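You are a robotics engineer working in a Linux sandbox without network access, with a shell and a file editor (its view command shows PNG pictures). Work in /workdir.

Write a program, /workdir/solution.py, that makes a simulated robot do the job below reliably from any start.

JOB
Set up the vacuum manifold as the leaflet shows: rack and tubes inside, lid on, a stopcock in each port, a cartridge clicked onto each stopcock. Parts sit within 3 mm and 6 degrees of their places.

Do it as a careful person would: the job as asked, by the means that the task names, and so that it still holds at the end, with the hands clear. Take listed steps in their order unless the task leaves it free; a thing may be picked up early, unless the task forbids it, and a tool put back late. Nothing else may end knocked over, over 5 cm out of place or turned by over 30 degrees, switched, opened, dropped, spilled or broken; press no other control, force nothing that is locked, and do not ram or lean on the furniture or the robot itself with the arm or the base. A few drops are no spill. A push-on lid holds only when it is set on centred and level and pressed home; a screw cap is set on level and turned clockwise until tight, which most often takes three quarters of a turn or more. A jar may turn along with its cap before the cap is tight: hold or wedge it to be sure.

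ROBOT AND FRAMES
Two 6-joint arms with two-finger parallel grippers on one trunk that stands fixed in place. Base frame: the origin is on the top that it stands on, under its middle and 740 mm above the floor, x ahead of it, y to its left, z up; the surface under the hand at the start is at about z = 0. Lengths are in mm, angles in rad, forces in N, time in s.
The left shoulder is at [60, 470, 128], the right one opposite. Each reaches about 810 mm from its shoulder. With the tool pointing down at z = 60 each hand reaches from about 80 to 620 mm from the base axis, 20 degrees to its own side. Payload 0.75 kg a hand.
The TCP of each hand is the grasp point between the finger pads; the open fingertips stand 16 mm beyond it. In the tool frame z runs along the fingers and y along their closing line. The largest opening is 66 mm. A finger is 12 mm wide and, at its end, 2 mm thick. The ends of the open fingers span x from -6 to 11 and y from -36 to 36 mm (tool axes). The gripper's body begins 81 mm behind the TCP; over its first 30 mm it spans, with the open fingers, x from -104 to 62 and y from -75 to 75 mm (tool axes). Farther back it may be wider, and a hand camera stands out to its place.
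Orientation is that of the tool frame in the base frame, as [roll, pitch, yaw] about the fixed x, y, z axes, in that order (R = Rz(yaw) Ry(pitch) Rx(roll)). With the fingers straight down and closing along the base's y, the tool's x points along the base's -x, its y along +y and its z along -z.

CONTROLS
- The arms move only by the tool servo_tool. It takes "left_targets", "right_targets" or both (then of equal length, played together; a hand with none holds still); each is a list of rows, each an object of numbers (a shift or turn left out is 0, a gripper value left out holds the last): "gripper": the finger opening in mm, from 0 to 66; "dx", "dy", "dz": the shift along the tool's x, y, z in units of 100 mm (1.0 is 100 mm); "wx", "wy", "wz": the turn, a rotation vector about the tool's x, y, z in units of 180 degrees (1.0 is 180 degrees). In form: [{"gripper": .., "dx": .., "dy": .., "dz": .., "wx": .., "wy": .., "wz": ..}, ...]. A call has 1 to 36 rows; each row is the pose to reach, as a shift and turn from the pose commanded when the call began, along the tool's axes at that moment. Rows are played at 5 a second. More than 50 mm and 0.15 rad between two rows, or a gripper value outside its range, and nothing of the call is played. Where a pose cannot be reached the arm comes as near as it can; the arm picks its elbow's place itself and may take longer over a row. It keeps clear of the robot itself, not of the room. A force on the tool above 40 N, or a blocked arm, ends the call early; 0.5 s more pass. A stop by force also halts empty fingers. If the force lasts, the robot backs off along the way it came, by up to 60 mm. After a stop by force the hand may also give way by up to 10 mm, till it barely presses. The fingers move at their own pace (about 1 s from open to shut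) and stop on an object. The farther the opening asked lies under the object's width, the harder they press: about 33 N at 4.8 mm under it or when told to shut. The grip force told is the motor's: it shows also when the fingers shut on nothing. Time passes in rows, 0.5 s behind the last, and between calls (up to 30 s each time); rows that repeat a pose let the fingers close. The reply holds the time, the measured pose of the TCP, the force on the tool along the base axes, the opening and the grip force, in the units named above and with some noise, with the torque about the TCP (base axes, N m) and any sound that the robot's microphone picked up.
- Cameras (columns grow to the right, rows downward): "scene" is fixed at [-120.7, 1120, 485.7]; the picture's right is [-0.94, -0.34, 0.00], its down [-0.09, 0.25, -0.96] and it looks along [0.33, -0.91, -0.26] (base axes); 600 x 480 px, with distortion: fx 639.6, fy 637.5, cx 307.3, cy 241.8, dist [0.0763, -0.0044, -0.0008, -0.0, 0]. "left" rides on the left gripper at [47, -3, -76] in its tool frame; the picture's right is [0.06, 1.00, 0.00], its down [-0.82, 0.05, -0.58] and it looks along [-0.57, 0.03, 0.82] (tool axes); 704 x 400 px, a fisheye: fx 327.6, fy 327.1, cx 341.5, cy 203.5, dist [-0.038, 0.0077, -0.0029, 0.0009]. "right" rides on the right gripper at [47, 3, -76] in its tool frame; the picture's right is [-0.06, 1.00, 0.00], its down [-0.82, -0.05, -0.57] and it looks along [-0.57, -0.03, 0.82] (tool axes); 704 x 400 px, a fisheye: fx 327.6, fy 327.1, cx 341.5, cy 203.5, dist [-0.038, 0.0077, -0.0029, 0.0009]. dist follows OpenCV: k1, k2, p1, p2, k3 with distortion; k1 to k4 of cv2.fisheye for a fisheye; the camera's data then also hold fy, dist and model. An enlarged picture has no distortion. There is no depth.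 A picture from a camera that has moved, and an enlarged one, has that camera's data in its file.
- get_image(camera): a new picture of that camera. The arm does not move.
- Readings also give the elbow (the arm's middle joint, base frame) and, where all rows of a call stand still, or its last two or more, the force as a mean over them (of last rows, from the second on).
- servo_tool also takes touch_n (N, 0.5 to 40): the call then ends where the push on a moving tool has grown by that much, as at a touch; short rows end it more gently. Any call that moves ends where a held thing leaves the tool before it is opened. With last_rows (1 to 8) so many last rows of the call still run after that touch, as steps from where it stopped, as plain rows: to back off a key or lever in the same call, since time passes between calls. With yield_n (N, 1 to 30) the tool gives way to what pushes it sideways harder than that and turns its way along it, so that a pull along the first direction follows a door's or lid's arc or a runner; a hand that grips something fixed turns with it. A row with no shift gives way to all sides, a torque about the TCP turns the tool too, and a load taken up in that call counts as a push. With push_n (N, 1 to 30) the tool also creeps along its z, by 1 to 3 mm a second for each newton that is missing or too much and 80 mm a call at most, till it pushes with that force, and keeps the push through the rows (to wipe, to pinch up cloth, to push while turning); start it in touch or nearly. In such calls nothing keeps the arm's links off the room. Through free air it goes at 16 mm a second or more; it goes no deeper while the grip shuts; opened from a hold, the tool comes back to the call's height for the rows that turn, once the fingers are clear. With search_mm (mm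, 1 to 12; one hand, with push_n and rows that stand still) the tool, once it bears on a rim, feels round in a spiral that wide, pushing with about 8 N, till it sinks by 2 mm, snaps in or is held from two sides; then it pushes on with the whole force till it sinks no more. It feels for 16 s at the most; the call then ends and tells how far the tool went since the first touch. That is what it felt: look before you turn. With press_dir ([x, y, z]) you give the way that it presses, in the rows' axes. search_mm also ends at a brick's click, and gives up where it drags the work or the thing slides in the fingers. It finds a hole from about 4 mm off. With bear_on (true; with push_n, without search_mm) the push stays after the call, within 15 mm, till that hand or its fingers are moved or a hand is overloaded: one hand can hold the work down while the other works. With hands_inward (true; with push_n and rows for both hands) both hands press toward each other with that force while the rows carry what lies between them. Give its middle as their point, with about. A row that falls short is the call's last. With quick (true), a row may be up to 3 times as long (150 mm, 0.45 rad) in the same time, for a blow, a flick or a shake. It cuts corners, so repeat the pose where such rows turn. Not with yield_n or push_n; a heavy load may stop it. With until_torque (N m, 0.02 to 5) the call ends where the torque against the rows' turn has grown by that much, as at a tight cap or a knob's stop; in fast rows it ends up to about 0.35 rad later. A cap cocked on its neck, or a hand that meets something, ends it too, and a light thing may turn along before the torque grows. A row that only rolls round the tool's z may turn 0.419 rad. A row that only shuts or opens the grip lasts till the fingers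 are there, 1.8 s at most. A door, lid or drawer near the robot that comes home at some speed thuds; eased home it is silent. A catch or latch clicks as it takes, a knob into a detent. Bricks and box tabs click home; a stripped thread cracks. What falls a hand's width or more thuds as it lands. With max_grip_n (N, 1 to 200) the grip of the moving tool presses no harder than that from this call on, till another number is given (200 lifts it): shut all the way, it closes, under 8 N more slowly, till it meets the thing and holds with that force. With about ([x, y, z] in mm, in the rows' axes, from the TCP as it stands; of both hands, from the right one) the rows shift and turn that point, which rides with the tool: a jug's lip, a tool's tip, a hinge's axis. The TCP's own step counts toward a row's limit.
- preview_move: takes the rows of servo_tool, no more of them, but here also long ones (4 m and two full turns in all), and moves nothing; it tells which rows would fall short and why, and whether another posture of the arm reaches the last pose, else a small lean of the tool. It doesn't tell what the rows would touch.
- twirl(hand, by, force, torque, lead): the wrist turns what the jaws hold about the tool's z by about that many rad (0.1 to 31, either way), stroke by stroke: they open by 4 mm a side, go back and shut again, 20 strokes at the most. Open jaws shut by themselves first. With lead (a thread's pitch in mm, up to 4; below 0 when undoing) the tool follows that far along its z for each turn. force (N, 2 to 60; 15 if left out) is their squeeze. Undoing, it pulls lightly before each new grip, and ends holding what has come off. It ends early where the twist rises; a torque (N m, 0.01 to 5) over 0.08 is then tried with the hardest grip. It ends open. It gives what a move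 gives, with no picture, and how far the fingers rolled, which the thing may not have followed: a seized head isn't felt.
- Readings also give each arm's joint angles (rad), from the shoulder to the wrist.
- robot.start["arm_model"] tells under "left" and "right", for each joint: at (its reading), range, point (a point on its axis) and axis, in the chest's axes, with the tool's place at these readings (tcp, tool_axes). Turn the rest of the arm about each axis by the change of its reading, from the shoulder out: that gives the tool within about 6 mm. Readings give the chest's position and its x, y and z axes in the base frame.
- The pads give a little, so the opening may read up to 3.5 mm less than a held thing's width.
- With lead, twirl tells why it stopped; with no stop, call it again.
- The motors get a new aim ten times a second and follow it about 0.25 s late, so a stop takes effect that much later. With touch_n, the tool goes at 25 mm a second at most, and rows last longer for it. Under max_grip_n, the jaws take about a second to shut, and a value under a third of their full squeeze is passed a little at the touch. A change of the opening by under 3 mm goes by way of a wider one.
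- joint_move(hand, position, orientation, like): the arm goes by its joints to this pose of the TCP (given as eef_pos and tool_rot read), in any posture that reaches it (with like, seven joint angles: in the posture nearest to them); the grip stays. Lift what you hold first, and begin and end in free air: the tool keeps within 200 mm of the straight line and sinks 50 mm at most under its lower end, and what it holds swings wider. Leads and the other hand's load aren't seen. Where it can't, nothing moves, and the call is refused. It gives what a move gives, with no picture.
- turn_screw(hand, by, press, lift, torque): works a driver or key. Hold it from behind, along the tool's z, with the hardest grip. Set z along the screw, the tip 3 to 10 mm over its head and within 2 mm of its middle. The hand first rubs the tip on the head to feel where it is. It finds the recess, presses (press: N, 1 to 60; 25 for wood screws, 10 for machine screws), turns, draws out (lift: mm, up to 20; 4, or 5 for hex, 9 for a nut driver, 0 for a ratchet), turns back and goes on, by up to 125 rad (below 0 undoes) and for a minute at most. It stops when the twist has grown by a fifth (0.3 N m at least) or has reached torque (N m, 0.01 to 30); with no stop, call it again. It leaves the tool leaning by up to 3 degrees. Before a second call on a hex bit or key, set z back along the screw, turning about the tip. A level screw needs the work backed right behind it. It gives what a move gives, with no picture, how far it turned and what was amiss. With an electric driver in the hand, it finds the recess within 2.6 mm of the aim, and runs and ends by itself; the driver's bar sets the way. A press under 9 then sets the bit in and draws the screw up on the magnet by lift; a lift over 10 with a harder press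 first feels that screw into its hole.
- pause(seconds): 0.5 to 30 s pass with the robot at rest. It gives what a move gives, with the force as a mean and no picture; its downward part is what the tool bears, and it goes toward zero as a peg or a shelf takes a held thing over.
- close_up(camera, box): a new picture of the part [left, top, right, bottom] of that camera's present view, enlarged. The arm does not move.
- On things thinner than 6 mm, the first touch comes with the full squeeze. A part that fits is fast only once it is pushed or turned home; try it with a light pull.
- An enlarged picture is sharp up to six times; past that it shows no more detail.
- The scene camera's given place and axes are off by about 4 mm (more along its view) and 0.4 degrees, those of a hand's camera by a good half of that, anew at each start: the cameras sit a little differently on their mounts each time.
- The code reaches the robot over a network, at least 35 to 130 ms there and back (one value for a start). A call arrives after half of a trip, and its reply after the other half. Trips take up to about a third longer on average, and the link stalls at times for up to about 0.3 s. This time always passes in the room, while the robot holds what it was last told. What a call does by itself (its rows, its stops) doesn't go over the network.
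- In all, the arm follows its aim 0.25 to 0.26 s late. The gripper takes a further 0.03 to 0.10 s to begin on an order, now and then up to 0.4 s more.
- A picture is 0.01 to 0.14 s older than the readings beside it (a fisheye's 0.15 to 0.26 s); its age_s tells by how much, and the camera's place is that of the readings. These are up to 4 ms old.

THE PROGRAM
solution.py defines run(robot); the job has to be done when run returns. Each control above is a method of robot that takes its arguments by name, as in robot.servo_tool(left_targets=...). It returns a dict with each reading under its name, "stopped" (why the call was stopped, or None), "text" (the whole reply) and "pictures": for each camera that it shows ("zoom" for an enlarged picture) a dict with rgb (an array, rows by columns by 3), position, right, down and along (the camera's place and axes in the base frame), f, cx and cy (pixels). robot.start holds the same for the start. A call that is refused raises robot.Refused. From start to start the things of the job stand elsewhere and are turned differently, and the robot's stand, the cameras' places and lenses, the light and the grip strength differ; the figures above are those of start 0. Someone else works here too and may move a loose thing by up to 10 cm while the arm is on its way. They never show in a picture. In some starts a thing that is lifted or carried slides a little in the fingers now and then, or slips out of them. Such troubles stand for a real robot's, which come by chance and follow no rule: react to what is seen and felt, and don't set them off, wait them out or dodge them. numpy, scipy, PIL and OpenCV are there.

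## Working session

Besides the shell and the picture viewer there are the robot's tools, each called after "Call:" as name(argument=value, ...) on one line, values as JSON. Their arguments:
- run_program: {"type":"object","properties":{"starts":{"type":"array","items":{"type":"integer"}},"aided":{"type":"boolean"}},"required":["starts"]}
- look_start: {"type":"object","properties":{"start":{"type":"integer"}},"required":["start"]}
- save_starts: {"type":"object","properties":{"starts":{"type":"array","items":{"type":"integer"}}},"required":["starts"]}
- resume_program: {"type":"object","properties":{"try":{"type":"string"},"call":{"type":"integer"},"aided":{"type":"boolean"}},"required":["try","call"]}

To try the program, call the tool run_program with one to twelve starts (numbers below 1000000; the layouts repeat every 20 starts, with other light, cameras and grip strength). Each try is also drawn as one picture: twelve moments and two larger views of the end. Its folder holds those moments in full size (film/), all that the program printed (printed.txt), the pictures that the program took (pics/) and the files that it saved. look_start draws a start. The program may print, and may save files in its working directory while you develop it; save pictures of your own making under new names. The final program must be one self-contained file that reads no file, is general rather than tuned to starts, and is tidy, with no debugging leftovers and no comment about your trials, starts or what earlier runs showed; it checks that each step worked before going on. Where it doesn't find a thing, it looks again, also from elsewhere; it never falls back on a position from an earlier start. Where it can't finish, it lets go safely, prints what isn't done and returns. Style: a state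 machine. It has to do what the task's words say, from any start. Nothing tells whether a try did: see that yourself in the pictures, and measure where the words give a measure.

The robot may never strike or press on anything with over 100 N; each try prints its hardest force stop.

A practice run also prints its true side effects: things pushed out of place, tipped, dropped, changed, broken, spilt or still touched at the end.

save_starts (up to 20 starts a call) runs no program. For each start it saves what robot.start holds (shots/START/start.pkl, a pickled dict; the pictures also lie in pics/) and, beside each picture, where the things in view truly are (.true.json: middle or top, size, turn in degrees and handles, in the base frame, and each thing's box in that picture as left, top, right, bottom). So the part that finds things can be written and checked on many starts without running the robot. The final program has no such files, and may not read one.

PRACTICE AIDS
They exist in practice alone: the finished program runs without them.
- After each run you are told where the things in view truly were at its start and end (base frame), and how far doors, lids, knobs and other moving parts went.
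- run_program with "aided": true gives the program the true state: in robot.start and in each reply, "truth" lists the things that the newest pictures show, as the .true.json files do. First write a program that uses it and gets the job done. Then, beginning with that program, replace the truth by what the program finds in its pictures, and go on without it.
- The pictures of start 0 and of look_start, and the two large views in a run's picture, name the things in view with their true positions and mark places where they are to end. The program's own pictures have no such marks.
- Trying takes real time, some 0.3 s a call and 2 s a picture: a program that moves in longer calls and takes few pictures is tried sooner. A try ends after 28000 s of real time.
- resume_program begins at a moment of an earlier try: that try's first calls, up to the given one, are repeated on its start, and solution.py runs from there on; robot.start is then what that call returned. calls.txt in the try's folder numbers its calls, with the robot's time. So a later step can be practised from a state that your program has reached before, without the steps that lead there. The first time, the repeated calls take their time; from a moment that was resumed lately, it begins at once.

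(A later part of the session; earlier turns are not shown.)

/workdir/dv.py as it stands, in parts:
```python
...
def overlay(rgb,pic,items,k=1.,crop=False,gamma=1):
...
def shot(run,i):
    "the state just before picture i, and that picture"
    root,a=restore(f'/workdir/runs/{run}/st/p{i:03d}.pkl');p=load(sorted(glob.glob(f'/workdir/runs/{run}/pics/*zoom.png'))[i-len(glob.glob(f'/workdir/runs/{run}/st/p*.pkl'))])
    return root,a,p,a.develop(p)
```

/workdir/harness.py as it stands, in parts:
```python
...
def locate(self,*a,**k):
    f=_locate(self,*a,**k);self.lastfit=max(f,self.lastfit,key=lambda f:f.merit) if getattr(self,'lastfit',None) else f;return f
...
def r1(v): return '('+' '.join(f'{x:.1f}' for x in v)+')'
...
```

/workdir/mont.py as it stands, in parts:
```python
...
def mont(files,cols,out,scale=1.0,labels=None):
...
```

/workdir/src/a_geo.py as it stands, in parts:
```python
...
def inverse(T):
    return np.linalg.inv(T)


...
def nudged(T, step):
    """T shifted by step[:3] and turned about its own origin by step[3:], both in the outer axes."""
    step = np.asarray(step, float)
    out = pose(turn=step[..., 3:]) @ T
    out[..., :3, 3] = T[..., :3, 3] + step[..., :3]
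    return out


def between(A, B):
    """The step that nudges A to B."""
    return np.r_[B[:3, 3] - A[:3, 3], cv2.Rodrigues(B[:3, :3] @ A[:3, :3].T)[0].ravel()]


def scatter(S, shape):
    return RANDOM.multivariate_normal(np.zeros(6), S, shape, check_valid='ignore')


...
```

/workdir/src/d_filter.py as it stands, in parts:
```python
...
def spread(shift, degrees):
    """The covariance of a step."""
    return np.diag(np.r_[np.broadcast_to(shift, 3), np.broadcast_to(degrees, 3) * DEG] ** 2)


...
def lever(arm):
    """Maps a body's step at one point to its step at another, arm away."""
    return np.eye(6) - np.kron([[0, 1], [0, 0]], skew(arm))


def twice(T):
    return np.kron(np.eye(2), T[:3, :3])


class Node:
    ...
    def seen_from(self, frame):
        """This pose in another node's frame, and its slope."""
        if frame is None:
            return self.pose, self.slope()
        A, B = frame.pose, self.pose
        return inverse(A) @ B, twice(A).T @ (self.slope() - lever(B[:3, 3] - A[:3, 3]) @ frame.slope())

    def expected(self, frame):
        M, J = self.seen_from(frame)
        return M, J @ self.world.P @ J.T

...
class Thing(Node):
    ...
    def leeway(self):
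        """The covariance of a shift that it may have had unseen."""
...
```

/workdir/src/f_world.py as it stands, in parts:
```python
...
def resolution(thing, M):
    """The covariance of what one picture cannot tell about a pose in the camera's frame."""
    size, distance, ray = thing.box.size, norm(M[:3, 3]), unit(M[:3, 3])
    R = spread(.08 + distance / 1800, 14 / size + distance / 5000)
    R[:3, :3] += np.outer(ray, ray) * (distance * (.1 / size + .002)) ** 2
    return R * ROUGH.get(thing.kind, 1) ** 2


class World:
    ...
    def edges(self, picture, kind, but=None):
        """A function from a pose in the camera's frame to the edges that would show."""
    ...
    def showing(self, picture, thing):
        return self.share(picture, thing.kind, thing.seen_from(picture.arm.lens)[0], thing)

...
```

View /workdir/v/a.png

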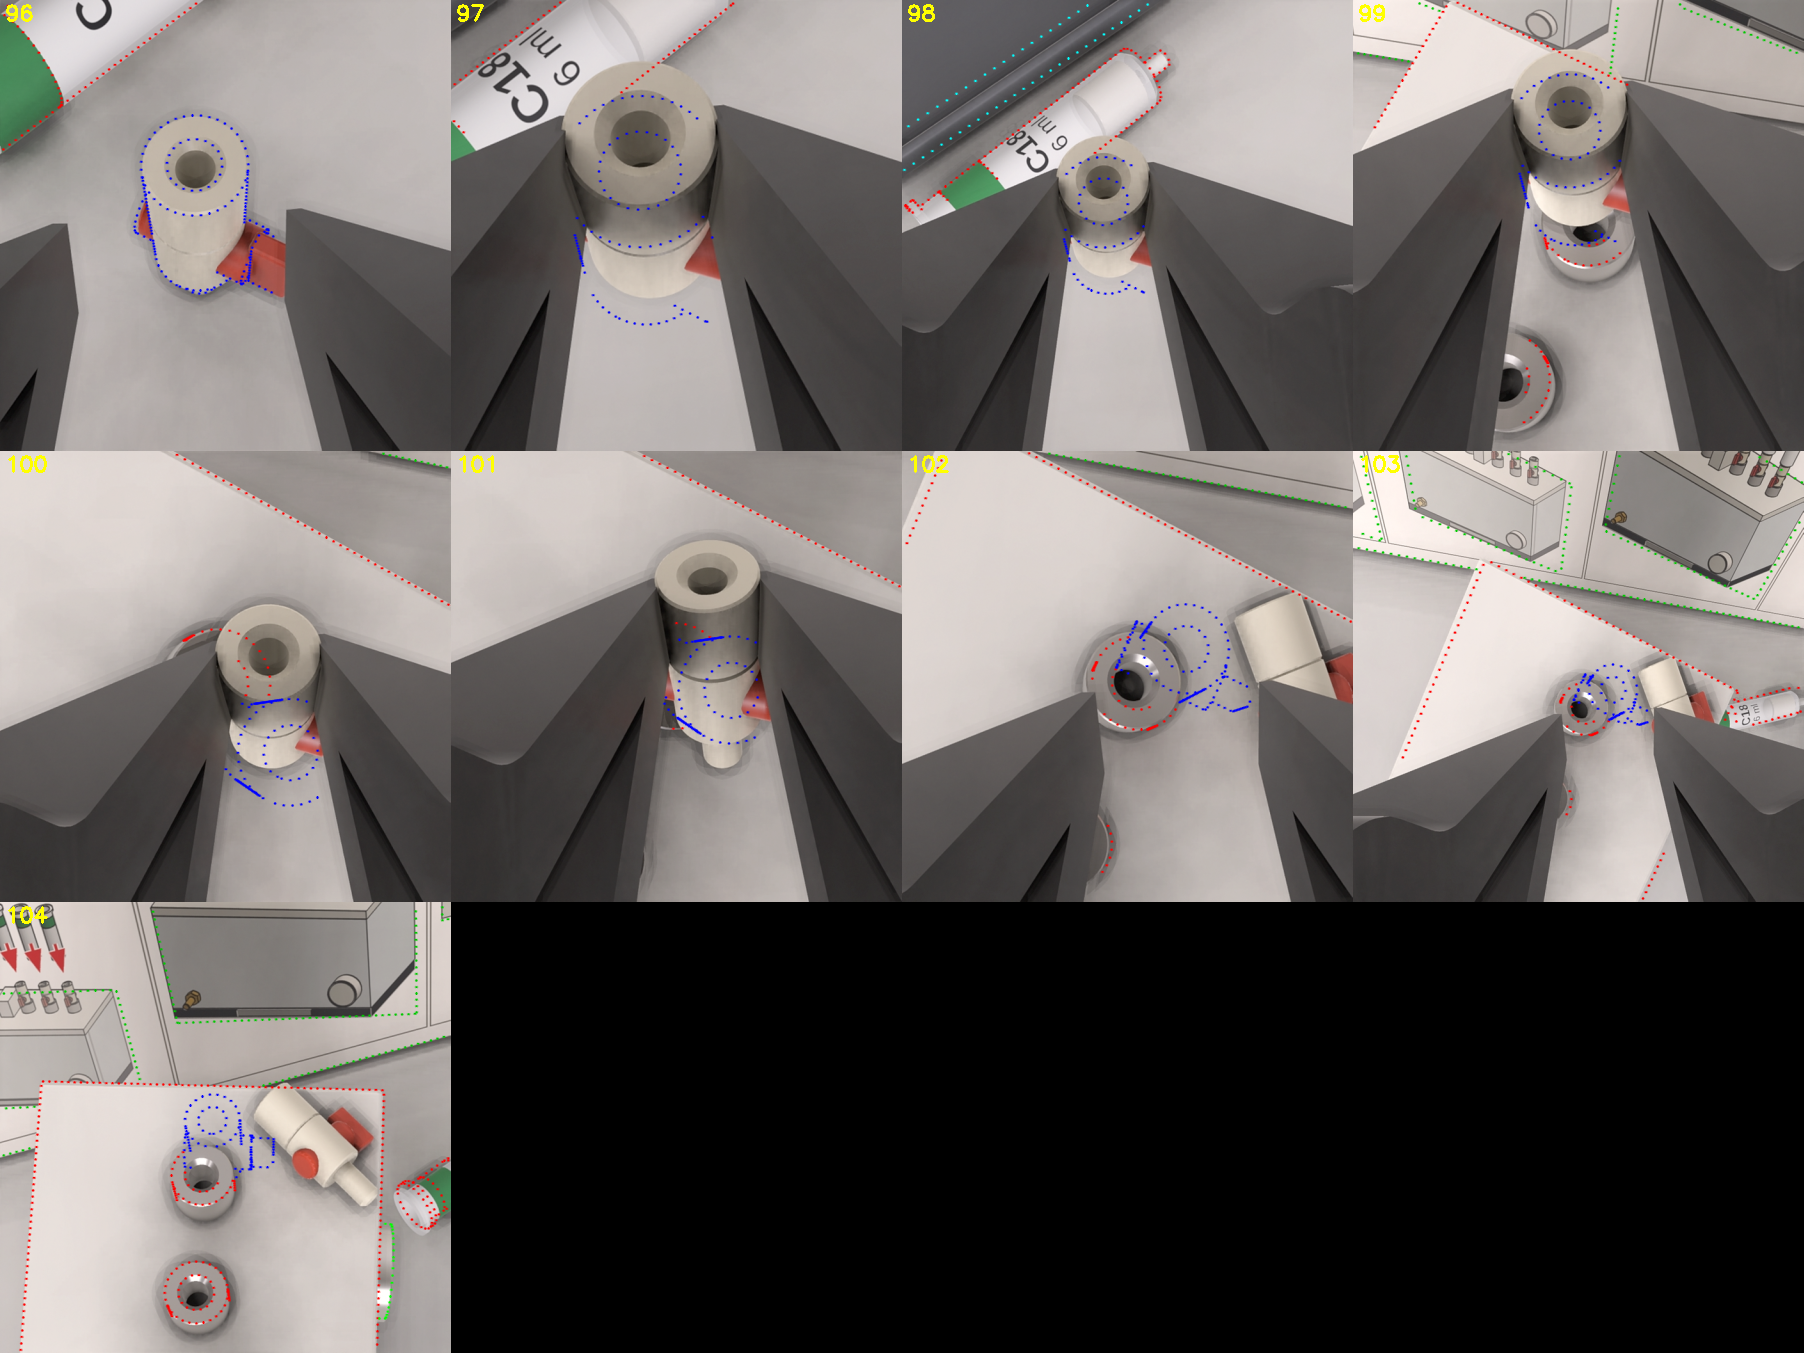

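```bash
cd /workdir; cat src/c_vis.py src/b_mod.py; cat dv.py
```

```text
# ---------------------------------------------------------------- pictures and edge fitting

def sample(image, pixels):
    flat = pixels.reshape(-1, 2).astype(np.float32)
    rows = np.concatenate([flat, np.zeros((-len(flat) % 512, 2), np.float32)]).reshape(-1, 512, 2)
    out = cv2.remap(image, rows, None, cv2.INTER_LINEAR, borderMode=cv2.BORDER_REPLICATE)
    return out.reshape(-1, 3)[:len(flat)].reshape(pixels.shape[:-1] + (3,))


def response(step, contrast):
    """How well a measured colour step agrees with the expected one; weak ones may go either way."""
    size = np.sqrt((step * step) @ np.float32([1, 2, 2]))
    signed = (step * unit(contrast).astype(np.float32)).sum(-1)
    sure = (np.abs(contrast[..., 0]) > .3) | (norm(contrast[..., 1:]) > .2)
    return np.where(sure, signed, np.maximum(signed, .7 * size))


@lru_cache(None)
def template(kind, direction):
    """A few edge points of that kind as seen from that direction, favouring the ones that stand out."""
    box = bounds(kind)
    points, _, side, contrast = outline(SHAPES[kind], box.corners.mean(0) + 350 * unit(direction), box.size / 35)
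    worth = np.cumsum(np.minimum(norm(contrast), .5) + .06)
    return np.float32([points, side, contrast])[:, np.searchsorted(worth, (np.arange(56) + .5) / 56 * worth[-1])]


class Picture:
    """A close-up. Poses handed to its methods are in the camera's frame."""

    def __init__(self, data, arm):
        self.arm, self.f, self.middle = arm, data['f'], np.array([data['cx'], data['cy']])
        rgb = cv2.GaussianBlur(np.asarray(data['rgb'], np.float32), (0, 0), .8)
        plain = rgb[::6, ::6].reshape(-1, 3)
        plain = plain[(plain.min(1) > 40) & (plain.max(1) < np.minimum(250, 1.35 * plain.min(1)))]
        white = np.median(plain / plain.mean(1, keepdims=True), 0) if len(plain) > 200 else np.ones(3)
        mix = np.array([[1 / 3, 1 / 3, 1 / 3], [1, -1, 0], [.5, .5, -1]]) / white
        self.levels = [cv2.transform(rgb, mix)]
        for _ in range(4):
            self.levels.append(cv2.pyrDown(self.levels[-1]))
        self.free = np.zeros(rgb.shape[:2], bool)
        self.free[3:-3, 3:-3] = True
        self.apart = self.free.copy()  # from the fingers

    def pixels(self, points):
        return points[..., :2] * (self.f / np.maximum(points[..., 2:], 2)) + self.middle.astype(points.dtype)

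    def rays(self, pixels):
        flat = (np.asarray(pixels, float) - self.middle) / self.f
        return unit(np.concatenate([flat, np.ones_like(flat[..., :1])], -1))

    def depths(self, solids, M, margin):
        """How far away these solids, grown by the margin, are at each pixel."""
        (rows, columns), back = self.free.shape, inverse(M)
        rays = self.rays(np.mgrid[2:columns:4, 2:rows:4].T)
        depths = first_hit(solids, back[:3, 3], carry(back, rays.reshape(-1, 3)), -margin)
        return cv2.resize(depths.reshape(rays.shape[:2]), (columns, rows), interpolation=cv2.INTER_NEAREST)

    def shows(self, pixels, apart=False):
        rows, columns = self.free.shape
        at = np.clip(pixels[..., 1], 0, rows - 1).astype(int), np.clip(pixels[..., 0], 0, columns - 1).astype(int)
        return (self.apart if apart else self.free)[at]

    def coloured(self, paint):
        light, red, yellow = np.moveaxis(self.levels[0], -1, 0)
        red, yellow = red / (light + 15), yellow / (light + 15)
        return self.free & {'red': (red > .42) & (red > 1.15 * yellow), 'green': (red < -.27) & (yellow > -.12)}[paint]

    def specks(self, channel, least, most):
        """How each pixel's colour differs from those round it, and sight lines to the highest peaks in that channel."""
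        colour = self.levels[0] / (self.levels[0][..., :1] + 15)
        tint = (cv2.GaussianBlur(colour, (0, 0), 1) - cv2.GaussianBlur(colour, (0, 0), 7)) * self.free[..., None]
        height = tint[..., channel]
        highest = height == cv2.dilate(height, np.ones((5, 5)))
        peaks = np.argwhere(highest & (height > least) & (colour[..., channel] > least))
        return tint, self.rays(peaks[np.argsort(-height[tuple(peaks.T)])[:most], ::-1])

    def blobs(self, paint):
        """Sight lines to the patches of that colour, with their solid angles."""
        _, _, stats, middles = cv2.connectedComponentsWithStats(self.coloured(paint).astype(np.uint8))
        return [(ray, area * ray[2] ** 3 / self.f ** 2)
                for ray, area in zip(self.rays(middles[1:]), stats[1:, 4]) if area >= 6]

    def support(self, kind, poses, blur, plain):
        """Each pose's evidence for that kind's edges, from blur mm to both sides; plain weighs uncoloured edges."""
        eyes = unit(-np.einsum('nji,nj->ni', poses[:, :3, :3], place(poses, bounds(kind).corners.mean(0))))
        keys, which = np.unique(np.round(eyes * 3.5).astype(int), axis=0, return_inverse=True)
        points, side, contrast = np.stack([template(kind, tuple(key)) for key in keys], 1)[:, which.ravel()]
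        level = int(np.clip(np.log2(blur * self.f / max(np.median(poses[:, 2, 3]), 50)) + .3, 0, len(self.levels) - 1))
        poses = poses.astype(np.float32)
        inner, outer = (self.pixels((points + sign * np.float32(blur) * side) @ poses[:, :3, :3].transpose(0, 2, 1)
                                    + poses[:, None, :3, 3]) for sign in (-1, 1))
        a, b = (sample(self.levels[level], at / 2 ** level) for at in (inner, outer))
        evidence = response((a - b) / ((a + b)[..., :1] / 2 + 15), contrast)
        vivid = norm(contrast[..., 1:]) > .2
        shows = self.shows(inner) & self.shows(outer)
        evidence = np.tanh(evidence / np.where(vivid, .4, np.clip(blur / 10, .08, .25))) * shows
        weights = np.where(vivid, 1, plain)
        return (evidence * weights).sum(1) / (weights.sum(1) + 3)

    def sift(self, kind, poses, S, blurs, pivot=(0, 0, 0), plain=1., keep=30):
        """Keeps the best supported poses and scatters new ones round them, ever more finely; best first."""
        for blur, finer in zip(blurs, blurs[1:]):
            best = poses[np.argsort(-self.support(kind, poses, blur, plain))[:keep]]
            steps = scatter(S * (finer / blurs[0]) ** 2, (12, len(best)))
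            poses = np.r_[best, (nudged(best @ pose(pivot), steps) @ pose(np.negative(pivot))).reshape(-1, 4, 4)]
        return poses[np.argsort(-self.support(kind, poses, blurs[-1], plain))]


class Fit:
    """Draws a model's edges onto those in the picture, from the pose M and within the prior (M0, S)."""

    def __init__(self, picture, edges, M, M0, S, reaches):
        self.M, self.count, self.matched, self.least, self.colour, self.merit, self.surprise = M, 0, 0, 0, 0, 0, 0
        stiffness = np.linalg.inv(S + 1e-8 * np.eye(6))
        fineness = max(1, .13 * picture.f / M[2, 3])
        for reach in (int(reach * fineness) for reach in reaches):
            points, tangents, side, contrast = edges(self.M)
            arms = points @ self.M[:3, :3].T
            seen = arms + self.M[:3, 3]
            at = picture.pixels(seen)
            keep = picture.shows(at)
            if keep.sum() < 8:
                return
            arms, seen, at = arms[keep], seen[keep], at[keep]
            contrast = contrast[keep] * picture.shows(at, True)[:, None]
            along = unit(picture.pixels(seen + .1 * tangents[keep] @ self.M[:3, :3].T) - at)
            across = along[:, ::-1] * [-1, 1]
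            outward = picture.pixels(seen + .1 * side[keep] @ self.M[:3, :3].T) - at
            across *= np.where((outward * across).sum(1) < 0, -1, 1)[:, None]
            offsets, strength = self.peaks(picture, at, along, across, contrast, reach + 2)
            slope = np.c_[across, -(across * seen[:, :2]).sum(1) / seen[:, 2]] * picture.f / seen[:, 2:]
            J = np.c_[slope, np.cross(arms, slope)]
            step, rows, astray = np.zeros(6), np.arange(len(J)), between(M0, self.M)
            for scale in np.geomspace(reach, max(reach / 3, .7), 4):
                weights = strength / (1 + ((offsets - (J @ step)[:, None]) / scale) ** 2) ** 2
                best = weights.argmax(1)
                weighted = J.T * weights[rows, best] * (.15 / scale ** 2)
                self.H, pull = weighted @ J, weighted @ offsets[rows, best]
                step = np.linalg.solve(self.H + stiffness, pull - stiffness @ astray)
            self.M, self.pull = nudged(self.M, step), pull - self.H @ step
        tolerance = max(1.1, .25 * picture.f / self.M[2, 3])
        good = (np.abs(offsets[rows, best] - J @ step) < tolerance) & (strength[rows, best] > 0)
        bright, plain = norm(contrast[:, 1:]) > .35, np.clip(norm(contrast), .1, .3)
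        self.count, self.matched = len(J), np.average(good, weights=plain)
        whole, found = ((J.T * (plain * these)) @ J + 5 * stiffness for these in (1, good))
        self.least = np.linalg.eigvals(np.linalg.solve(whole, found)).real.min()  # share matched in the worst direction
        self.colour = good[bright].mean() if bright.sum() > 5 else self.matched
        self.merit = (good * np.sqrt(strength[rows, best])).sum() / (len(J) + 10) * (1 + .3 * self.least)
        astray = between(M0, self.M)
        self.surprise = astray @ stiffness @ astray

    def sound(self):
        return self.matched > .55 and self.colour > .45 and self.least > .15 and self.surprise < 30

    @staticmethod
    def peaks(picture, at, along, across, contrast, reach):
        """The candidate edges on a short line across each model edge: offsets in pixels, and weights."""
        line = at[:, None] + np.arange(-reach - 2, reach + 3)[:, None] * across[:, None]
        profile = sum(sample(picture.levels[0], line + d * along[:, None]) for d in (-1.5, 0, 1.5)) / 3
        step = (profile[:, :-2] - profile[:, 2:]) / (profile[..., :1].mean(1, keepdims=True) + 15)
        r = response(step, contrast[:, None]) * picture.shows(line[:, 1:-1])
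        a, b, c = r[:, :-2], r[:, 1:-1], r[:, 2:]
        peak = (b > a) & (b >= c) & (b > np.clip(3.5 * np.median(np.abs(np.diff(step[..., 0]))), .01, .025))
        offsets = np.arange(-reach, reach + 1) + peak * .5 * (a - c) / np.where(peak, a - 2 * b + c, 1)
        b = b * peak
        return offsets, np.clip(b / .2, 0, 1) ** .7 * np.sqrt(b / (b.max(1, keepdims=True) + 1e-6))


# ---------------------------------------------------------------- the things (origins at bottom centre)

BIG = ('tube tray', 'parts tray', 'rack', 'lid', 'tank', 'leaflet')
ROUND = ('tube', 'cartridge')
SLOTS = (-82, -52, -22, 22, 52, 82)
OPEN = 66
BARS = (19, 104)
LEAN = turned(X, 60 * DEG)  # the leaflet's


def tray(*bars):
    rims = [slab(2.3, 122.4, 2.6, 10.6, 'dark', False, (x, 0)) for x in (-161.7, 161.7)]
    rims += [slab(159.4, 2.3, 2.6, 10.6, 'dark', False, (0, y)) for y in (-120.1, 120.1)]
    return [slab(160.5, 119, 0, 4, 'dark', False), *rims, *bars]


def printed(left, bottom, width, height, paint, slant=0., depths=(0, .5)):
    """A patch on the leaflet."""
    shear = np.eye(4)
    shear[1, 0] = slant
    return Block((0, 0, depths[0]), (width, height, depths[1]), paint, False, on=LEAN @ pose((left, bottom, 0)) @ shear)


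SHAPES = {
    'tank': [slab(112, 46, 3, 14.5, 'dark', False), slab(108, 42, 0, 3, 'dark', False),
             *(slab(112, 5, 14.5, 121, 'glass', False, (0, y)) for y in (-41, 41)),
             *(slab(5, 36, 14.5, 121, 'glass', False, (x, 0)) for x in (-107, 107)),
             Rod((-86, -46, 30), (-86, -52, 30), 6.8, 'brass'), Rod((-86, -52, 30), (-86, -66, 30), 3.1, 'brass'),
             Rod((86, -46, 40), (86, -58, 40), 16.4, 'white'), Block((-42, -46.3, 4.5), (42, -46, 13), 'white', False)],
    'rack': [slab(99, 33, 0, 4, 'blue'), slab(99, 13.6, 4, 9.5, 'blue'), slab(99, 20, 50, 55, 'blue'),
             *(slab(2, 11.2, 9.5, 50, 'blue', at=(x, 0)) for x in (-97, 0, 97)), slab(7.8, 6.8, 55, 96, 'blue'),
             *(disc(8.5, z, 'blue', (x, 0)) for x in SLOTS for z in (9.5, 55))],
    'tube': [post(8, 0, 90, 'white'), disc(7, 90, 'white')],
    'lid': [slab(101, 35, 0, 8, 'white', False), slab(111.8, 45.8, 8, 16, 'white'), slab(7.6, 15.5, 16, 40, 'white'),
            *(post(7.75, 16, 29.7, 'metal', (False, True), (x, 0)) for x in SLOTS),
            *(disc(4.4, 29.7, 'pale', (x, 0)) for x in SLOTS)],
    'stopcock': [post(2.9, 0, 11, 'cream', (True, False)), post(6.2, 11, 36.9, 'cream'), disc(3.2, 36.9, 'pale'),
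                 Rod((0, 7.5, 18), (0, -8.6, 18), 4, 'red'), Block((-1.4, -13.9, 12), (1.4, -8.6, 23.9), 'red', False)],
    'cartridge': [post(2.15, 0, 8, 'white', (True, False)), post(7.8, 8, 54, 'white', (True, False)),
                  post(7.82, 54, 66, 'green'), post(7.8, 66, 72, 'white', (False, False)), post(10, 72, 74, 'white')],
    'tube tray': tray(*(slab(16, 90, 4, 36, at=(x, 0)) for x in BARS)),
    'parts tray': tray(slab(11, 112, 4, 18, at=(BARS[0], 0)), slab(13, 112, 4, 31, at=(BARS[1], 0)),
                       *(disc(r, z, 'hole', (x, y)) for r, z, x in zip((3.45, 8.4), (18, 31), BARS)
                         for y in range(-95, 96, 38))),
    'leaflet': [printed(-210, 1, 420, 302, 'white', 0, (-3, 0)), printed(-198, 279, 268, 19, 'pale'),
                printed(109, 50, 92, 39, 'pale'),
                *(printed(x, y, 11, 22, 'dark') for x, y in (
                    (-201, 249), (-97, 249), (6, 249), (109, 249), (-200, 114), (-97, 114))),
                *(printed(*patch, -.25) for patch in (
                    (-198, 172, 93, 61, 'grey'), (-95, 172, 93, 61, 'pale'), (8, 172, 93, 61, 'pale'),
                    (111, 168, 93, 75, 'pale'), (-196, 31, 91, 60, 'pale'), (-85, 27, 73, 48, 'pale'),
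                    (7, 38, 92, 62, 'grey')))],
}
SEATS = {  # in the leaflet's order: the owner, the places on it, how deep the part goes in
    'rack': ('tank', [(0, 0, 14.5)], 106.5),
    'tube': ('rack', [(x, 0, 4) for x in SLOTS], 51),
    'lid': ('tank', [(0, 0, 114)], 7),
    'stopcock': ('lid', [(x, 0, 18.8) for x in SLOTS], 11),
    'cartridge': ('stopcock', [(0, 0, 28.7)], 8.2)}
STATIONS = {  # where a part can stand to be gripped anew
    'tube': ('tube tray', [(x, y, 4) for x in BARS for y in (-62, 0, 62)], 32),
    'stopcock': ('parts tray', [(BARS[0], y, 7) for y in range(-95, 96, 38)], 11),
    'cartridge': ('parts tray', [(BARS[1], y, 4) for y in range(-95, 96, 38)], 27)}
POLE = [post(50, 0, 115), Rod((-10, 0, 110), (-298, 0, 1000), 26)]


@lru_cache(None)
def bounds(kind):
    corners = np.concatenate([solid.corners for solid in SHAPES[kind]])
    return Block(corners.min(0), corners.max(0))


def fingers(gap, length, base, tip, end=16):
    """Both fingers in the tool frame, from their sections (x0, y0, x1, y1) beyond the jaw's face."""
    def section(corners, side):
        y0, y1 = sorted(side * (gap / 2 + y) for y in corners[1::2])
        return corners[0], y0, corners[2], y1
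    return [Block((*section(base, side)[:2], 16 - length), (*section(base, side)[2:], end), 'dark', False,
                  section(tip, side)) for side in (-1, 1)]


SHAPES['fingertips'] = fingers(OPEN, 20, (-9, 1.8, 11.7, 11.5), (-1.5, -.1, 8.4, 1.5))


def jaws(gap):
    """All of the hand that its camera has in view."""
    return (fingers(gap, 62, (-26, 3.5, 22, 27), (-2, 0, 8.5, 2))
            + fingers(gap, 80, (-45, 8, 26, 52), (-25, 5, 22, 36), -41))


# ---------------------------------------------------------------- an arm's kinematics (single or stacked)

SHOULDERS = {'left': (60, 470, 128), 'right': (60, -470, 128)}
LINKS = ((0, 0, 0), (0, 0, 0), (60, 0, 300), (0, 0, 300), (0, 0, 0), (0, 0, 0))
AXES = np.array([Z, Y, Y, Z, Y, Z])
HAND = 199.7
LOWEST = np.array([-2.9, -1.7, .42, -2.9, .25, -2.9])
HIGHEST = np.array([2.9, 1.15, 2.7, 2.9, 2.15, 2.9])


def frames(side, q):
    """The frame behind each joint, and last the tool's."""
    T, out = pose(SHOULDERS[side]), []
    for i, (link, axis) in enumerate(zip(LINKS, AXES)):
        T = T @ pose(link, np.multiply.outer(q[..., i], axis))
        out.append(T)
    return np.array(out + [T @ pose(HAND * Z)])


def jacobian(side, q):
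    F = frames(side, q)
    axes = np.einsum('nij,nj->ni', F[:6, :3, :3], AXES)
    return np.c_[np.cross(axes, F[6, :3, 3] - F[:6, :3, 3]), axes].T


def joints(side, T):
    """The elbow-up joint angles for a tool pose; beyond its length the arm is stretched out."""
    wrist = place(T, -HAND * Z) - SHOULDERS[side]
    upper, fore, bend = norm(LINKS[2]), norm(LINKS[3]), np.arctan2(LINKS[2][0], LINKS[2][2])
    cos = (norm(wrist) ** 2 - upper ** 2 - fore ** 2) / (2 * upper * fore)
    elbow = np.arccos(np.clip(cos, -1, 1))
    lean = np.arctan2(norm(wrist[..., :2]), wrist[..., 2]) - np.arctan2(fore * np.sin(elbow), upper + fore * cos)
    M = turned(Y, -lean - elbow) @ turned(Z, -heading(wrist)) @ T
    return np.stack([heading(wrist), lean - bend, elbow + bend, heading(M[..., 2]),
                     np.arccos(np.clip(M[..., 2, 2], -1, 1)), np.arctan2(M[..., 2, 1], -M[..., 2, 0])], -1)


def within(q):
    return ((q > LOWEST) & (q < HIGHEST)).all(-1)
import json,pickle,glob,sys,time,os
for _f in sorted(glob.glob(os.environ.get('SRC','/workdir/src')+'/[a-y]_*.py')): exec(compile(open(_f).read(),_f,'exec'))
from mont import mont
import lib
np.set_printoptions(precision=2,suppress=True,linewidth=200)
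def load(f):
    p=json.load(open(f[:-4]+'.json'));p['rgb']=cv2.imread(f)[...,::-1].copy();return p
def edger(solids,pic,px=5):
    return lambda M: outline(solids,inverse(M)[:3,3],max(px*norm(M[:3,3])/pic.f,.3))
def overlay(rgb,pic,items,k=1.,crop=False,gamma=1):
    img=(255*(rgb[...,::-1]/255.)**gamma).astype(np.uint8);img=cv2.resize(img,None,fx=k,fy=k,interpolation=cv2.INTER_CUBIC if k>1 else cv2.INTER_AREA);al=[]
    for it in items:
        solids,M=it[:2];col=it[2] if len(it)>2 else (0,255,0)
        P=outline(solids,inverse(M)[:3,3],max(5*norm(M[:3,3])/pic.f/k,.2))[0];u=pic.pixels(carry(M,P));u=(u[pic.shows(u)]+.5)*k-.5;al.append(u)
        for p in u: cv2.circle(img,(int(p[0]*16),int(p[1]*16)),10,col,-1,cv2.LINE_AA,4)
    if crop and len(np.concatenate(al)):
        u=np.concatenate(al);a=np.maximum(u.min(0)-25,0).astype(int);b=(u.max(0)+25).astype(int);img=img[a[1]:b[1],a[0]:b[0]]
    return img
def shape(make,p0,views,iters=4,prior=.05,verbose=False):
    "views: dicts pic,M,S,(M0),(args); joint refinement of shape parameters"
    from scipy.spatial import cKDTree
    p=np.array(p0,float)
    for it in range(iters):
        A=np.eye(len(p))*prior;b=prior*(np.array(p0)-p)
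        for v in views:
            pic=v['pic'];mk=lambda p:make(*p,**v.get('args',{}));sol=mk(p);M0=v.get('M0',v['M'])
            F=Fit(pic,edger(sol,pic),v['M'],M0,v['S'],(6,3,2))
            if not F.count: continue
            M=v['M']=F.M;v['fit']=F;eye=inverse(M)[:3,3]
            P,T,S,C=edger(sol,pic)(M);Q=carry(M,P);at=pic.pixels(Q);k=pic.shows(at);P,T,S,C,Q,at=P[k],T[k],S[k],C[k],Q[k],at[k]
            al=unit(pic.pixels(carry(M,P+.1*T))-at);n=al[:,::-1]*[-1,1];n*=np.sign(((pic.pixels(carry(M,P+.1*S))-at)*n).sum(1))[:,None]
            off,st=Fit.peaks(pic,at,al,n,C,8);sg=3 if it<iters-2 else 1.5;w=st/(1+(off/sg)**2)**2;j=w.argmax(1);r=np.arange(len(P));w=w[r,j];e=off[r,j]
            sl=np.c_[n,-(n*Q[:,:2]).sum(1)/Q[:,2]]*pic.f/Q[:,2:];J=np.c_[sl,np.cross(Q-M[:3,3],sl)];Js=[]
            def cloud(sol):
                E=[x for s in sol for x in s.edges(eye,.25)];return np.concatenate([x[0] for x in E]),np.concatenate([x[1] for x in E])
            for i in range(len(p)):
                pp=p.copy();pp[i]+=.1;Pc,Tc=cloud(mk(pp));jj=cKDTree(Pc).query(P)[1];d=Pc[jj]-P;d-=(d*Tc[jj]).sum(1)[:,None]*Tc[jj];d[norm(d)>.4]=0;d[norm(d)<.006]=0
                Js.append(((d@M[:3,:3].T)*sl).sum(1)/.1)
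            Js=np.array(Js).T;W=w*.15;Si=np.linalg.inv(v['S']);Hi=np.linalg.inv((J.T*W)@J+Si);B=(Js.T*W)@J
            A+=(Js.T*W)@Js-B@Hi@B.T;b+=(Js.T*W)@e-B@Hi@((J.T*W)@e-Si@between(M0,M))
        p+=np.linalg.solve(A,b)
        if verbose: print(p)
    return p,np.sqrt(np.diag(np.linalg.inv(A)))
class Fake:
    def __init__(s,st): s.start=pickle.load(open(f'/workdir/shots/{st%20}/start.pkl','rb'))
COL={'tank':(0,255,0),'rack':(0,255,255),'lid':(0,0,255),'tube tray':(255,0,255),'parts tray':(255,255,0),'tube':(0,128,255),'stopcock':(255,0,0),'cartridge':(0,0,255),'leaflet':(0,200,0),'fingertips':(0,255,0)}
def draw(rgb,pic,w,k=1.,gamma=.8,only=None):
    img=(255*(rgb[...,::-1]/255.)**gamma).astype(np.uint8);img=cv2.resize(img,None,fx=k,fy=k,interpolation=cv2.INTER_CUBIC if k>1 else cv2.INTER_AREA)
    for t in w.things:
        M=t.seen_from(pic.arm.lens)[0]
        if M[2,3]<20 or (only and t.kind not in only) or w.share(pic,t.kind,M,t)==0: continue
        P=w.edges(pic,t.kind,t)(M)[0];u=pic.pixels(carry(M,P));u=(u[pic.shows(u)]+.5)*k-.5
        for p in u[::1 if k>.8 else 2]: cv2.circle(img,(int(p[0]*16),int(p[1]*16)),10,COL[t.kind],-1,cv2.LINE_AA,4)
    return img
import copyreg,os
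class Recorder:
    "dev only: saves the world before each picture is used, so that the vision can be replayed offline"
    def __init__(s,h,root=None):
        s.n=0;os.makedirs('st',exist_ok=True);s.root=root or h
        Recorder.me=s
    def save(s,name,obj):
        class P(pickle.Pickler):
            def persistent_id(self,o): return 'robot' if hasattr(o,'servo_tool') else None
        with open(f'st/{name}.pkl','wb') as f: P(f).dump(obj)
def restore(f,robot=None):
    class U(pickle.Unpickler):
        def persistent_load(self,i): return robot
    out=U(open(f,'rb')).load()
    (out[0] if isinstance(out,tuple) else out).world.__dict__.setdefault('seams',{0:[744],-90:[638]})
    for t in (out[0] if isinstance(out,tuple) else out).world.nodes:
        if isinstance(t,Arm) and not hasattr(t,'waves'): t.waves={}
        if isinstance(t,Thing): t.solids,t.box=SHAPES[t.kind],bounds(t.kind);t.__dict__.setdefault('settled',False)
    return out
_develop=Arm.develop
def _dev(self,data):
    r=getattr(Recorder,'me',None)
    if r: r.save(f'p{r.n:03d}',(r.root,self));r.n+=1
    return _develop(self,data)
Arm.develop=_dev
def shot(run,i):
    "the state just before picture i, and that picture"
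    root,a=restore(f'/workdir/runs/{run}/st/p{i:03d}.pkl');p=load(sorted(glob.glob(f'/workdir/runs/{run}/pics/*zoom.png'))[i-len(glob.glob(f'/workdir/runs/{run}/st/p*.pkl'))])
    return root,a,p,a.develop(p)
```

```bash
cd /workdir; cat > q2.py <<'E'
from harness import *
run='049_start208'
fs=[]
for i in (97,98,99):
    job,a,p,pic=shot(run,i);w=job.world;t=a.held
    print(i,'share',w.showing(pic,t))
    M0,S=t.expected(a.lens)
    extra=t.leeway();axes=twice(t.seen_from(a.lens)[0]@inverse(t.local))
    for k in range(3):
        f=w.locate(pic,t,axes@extra@axes.T,4)
        d=between(t.local,a.lens.local@f.M)
        print('  ',r1(d[:3]),r1(d[3:]/DEG),f'm{f.matched:.2f} c{f.colour:.2f} l{f.least:.2f} s{f.surprise:.1f} n{f.count} merit{f.merit:.2f}')
        fn=f'/tmp/o{len(fs):02d}.png';cv2.imwrite(fn,overlay(p['rgb'],pic,[(t.solids,f.M)],.8));fs.append(fn)
mont(fs,3,'v/a.png',1)
E
python q2.py
```

```text
97 share 0.3786407766990291
   (7.6 0.9 5.1) (-7.6 12.2 1.3) m0.49 c0.27 l0.27 s4.0 n318 merit0.41
   (7.3 0.4 5.3) (-7.3 11.2 3.4) m0.44 c0.17 l0.19 s3.9 n315 merit0.37
   (11.3 -3.3 6.7) (2.8 21.1 5.4) m0.54 c0.42 l0.21 s7.7 n219 merit0.48
98 share 0.3592233009708738
   (9.0 -0.7 5.0) (-0.6 16.5 5.3) m0.60 c0.07 l0.21 s2.9 n202 merit0.51
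   (9.8 -4.5 6.6) (10.3 18.1 2.5) m0.55 c0.05 l0.17 s4.6 n193 merit0.43
   (11.7 -1.7 6.6) (2.4 23.9 5.5) m0.48 c0.00 l0.03 s4.7 n200 merit0.44
99 share 0.3786407766990291
   (2.1 -3.2 2.8) (13.0 19.3 -2.4) m0.71 c0.71 l0.29 s2.7 n225 merit0.57
   (1.1 -1.4 4.8) (5.1 18.8 1.2) m0.72 c0.72 l0.19 s2.5 n207 merit0.55
   (5.9 1.3 5.4) (0.2 14.6 -0.4) m0.55 c0.33 l0.13 s1.7 n241 merit0.43
```

View /workdir/v/a.png

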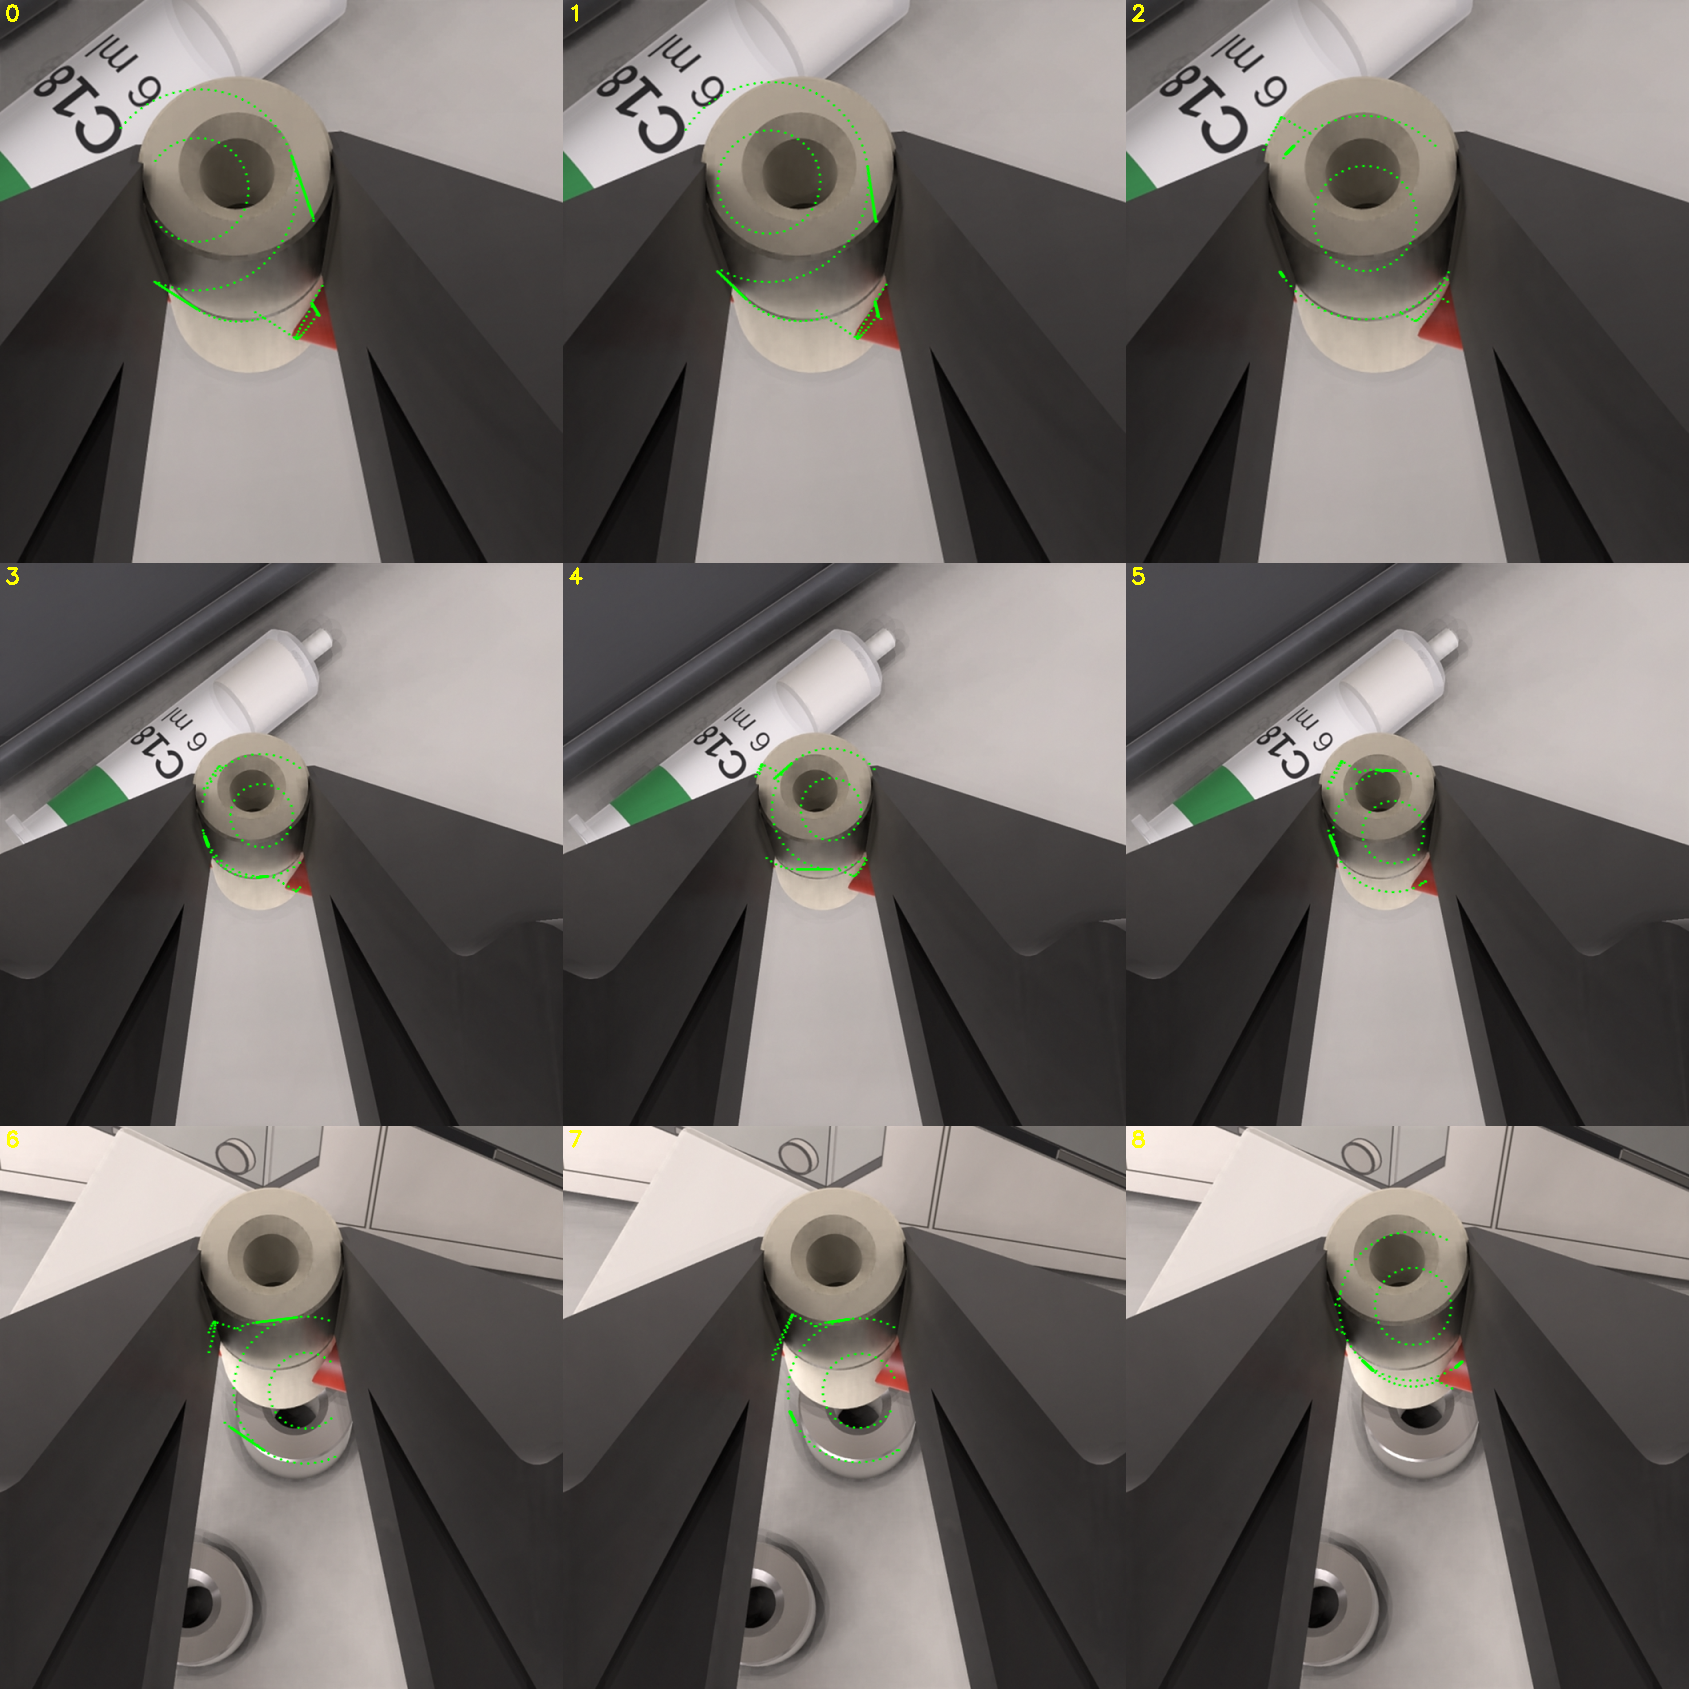

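```bash
cd /workdir; cat > q2.py <<'E'
from harness import *
run='049_start208'
fs=[]
def pinch(t,shift,deg):
    J=lever(t.local[:3,3]-10*Z)
    return J@spread((shift,.3,shift),(1,deg,1))@J.T
for i in (97,98,99):
    job,a,p,pic=shot(run,i);w=job.world;t=a.held
    M0,S0=t.expected(a.lens)
    print(i,'share',w.showing(pic,t),np.sqrt(np.diag(S0)))
    extra=pinch(t,3,6);axes=twice(t.seen_from(a.lens)[0]@inverse(t.local));E=axes@extra@axes.T
    fits=[w.locate(pic,t,E,4) for k in range(2)]
    S=S0+E+resolution(t,M0);edges=w.edges(pic,t.kind,t)
    t0=time.time()
    ms=sorted([Fit(pic,edges,nudged(M0,st),M0,S,(12,6,3)) for st in scatter(E*.6,12)],key=lambda f:-f.merit);print(time.time()-t0,[round(f.merit,2) for f in ms])
    for f in fits+ms[:1]:
        d=between(t.local,a.lens.local@f.M)
        print('  ',r1(d[:3]),r1(d[3:]/DEG),f'm{f.matched:.2f} c{f.colour:.2f} l{f.least:.2f} s{f.surprise:.1f} n{f.count} merit{f.merit:.2f}')
        fn=f'/tmp/o{len(fs):02d}.png';cv2.imwrite(fn,overlay(p['rgb'],pic,[(t.solids,f.M)],.6));fs.append(fn)
mont(fs,3,'v/a.png',1)
E
python q2.py
```

```text
97 share 0.3786407766990291 [0.94 1.74 1.4  0.06 0.03 0.06]
0.16584134101867676 [np.float64(0.6), np.float64(0.44), np.float64(0.43), np.float64(0.37), np.float64(0.28), np.float64(0.28), np.float64(0.28), np.float64(0.25), np.float64(0.21), np.float64(0.2), np.float64(0.16), np.float64(0.15)]
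   (3.2 0.8 4.2) (-0.8 3.3 -0.9) m0.52 c0.62 l0.14 s2.0 n207 merit0.43
   (8.0 -0.2 5.5) (-2.8 14.2 2.6) m0.52 c0.14 l0.13 s6.1 n271 merit0.48
   (0.7 0.6 3.0) (-0.8 -2.2 -0.2) m0.65 c0.10 l0.07 s1.8 n218 merit0.60
98 share 0.3592233009708738 [4.15 4.41 2.51 0.2  0.19 0.2 ]
0.14191150665283203 [np.float64(0.57), np.float64(0.35), np.float64(0.31), np.float64(0.3), np.float64(0.3), np.float64(0.3), np.float64(0.29), np.float64(0.29), np.float64(0.27), np.float64(0.23), np.float64(0.13), np.float64(0.09)]
   (12.1 -2.1 8.2) (2.9 22.7 3.7) m0.51 c0.23 l0.22 s5.8 n189 merit0.51
   (15.2 -2.8 9.4) (2.3 24.1 7.5) m0.41 c0.00 l0.05 s8.9 n196 merit0.45
   (0.6 0.6 3.2) (-1.0 -2.2 -0.0) m0.65 c0.14 l0.06 s1.0 n147 merit0.57
99 share 0.3786407766990291 [4.15 4.41 2.5  0.2  0.19 0.2 ]
0.1627824306488037 [np.float64(0.64), np.float64(0.57), np.float64(0.56), np.float64(0.56), np.float64(0.56), np.float64(0.55), np.float64(0.48), np.float64(0.43), np.float64(0.42), np.float64(0.4), np.float64(0.39), np.float64(0.35)]
   (1.3 1.5 -0.7) (-1.7 1.5 -0.1) m0.52 c0.00 l0.04 s0.4 n185 merit0.41
   (1.9 -3.5 3.3) (7.4 18.6 5.6) m0.67 c0.67 l0.29 s3.7 n225 merit0.52
   (1.7 0.7 1.2) (-0.3 -1.8 -0.7) m0.64 c0.64 l0.06 s0.6 n182 merit0.64
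```

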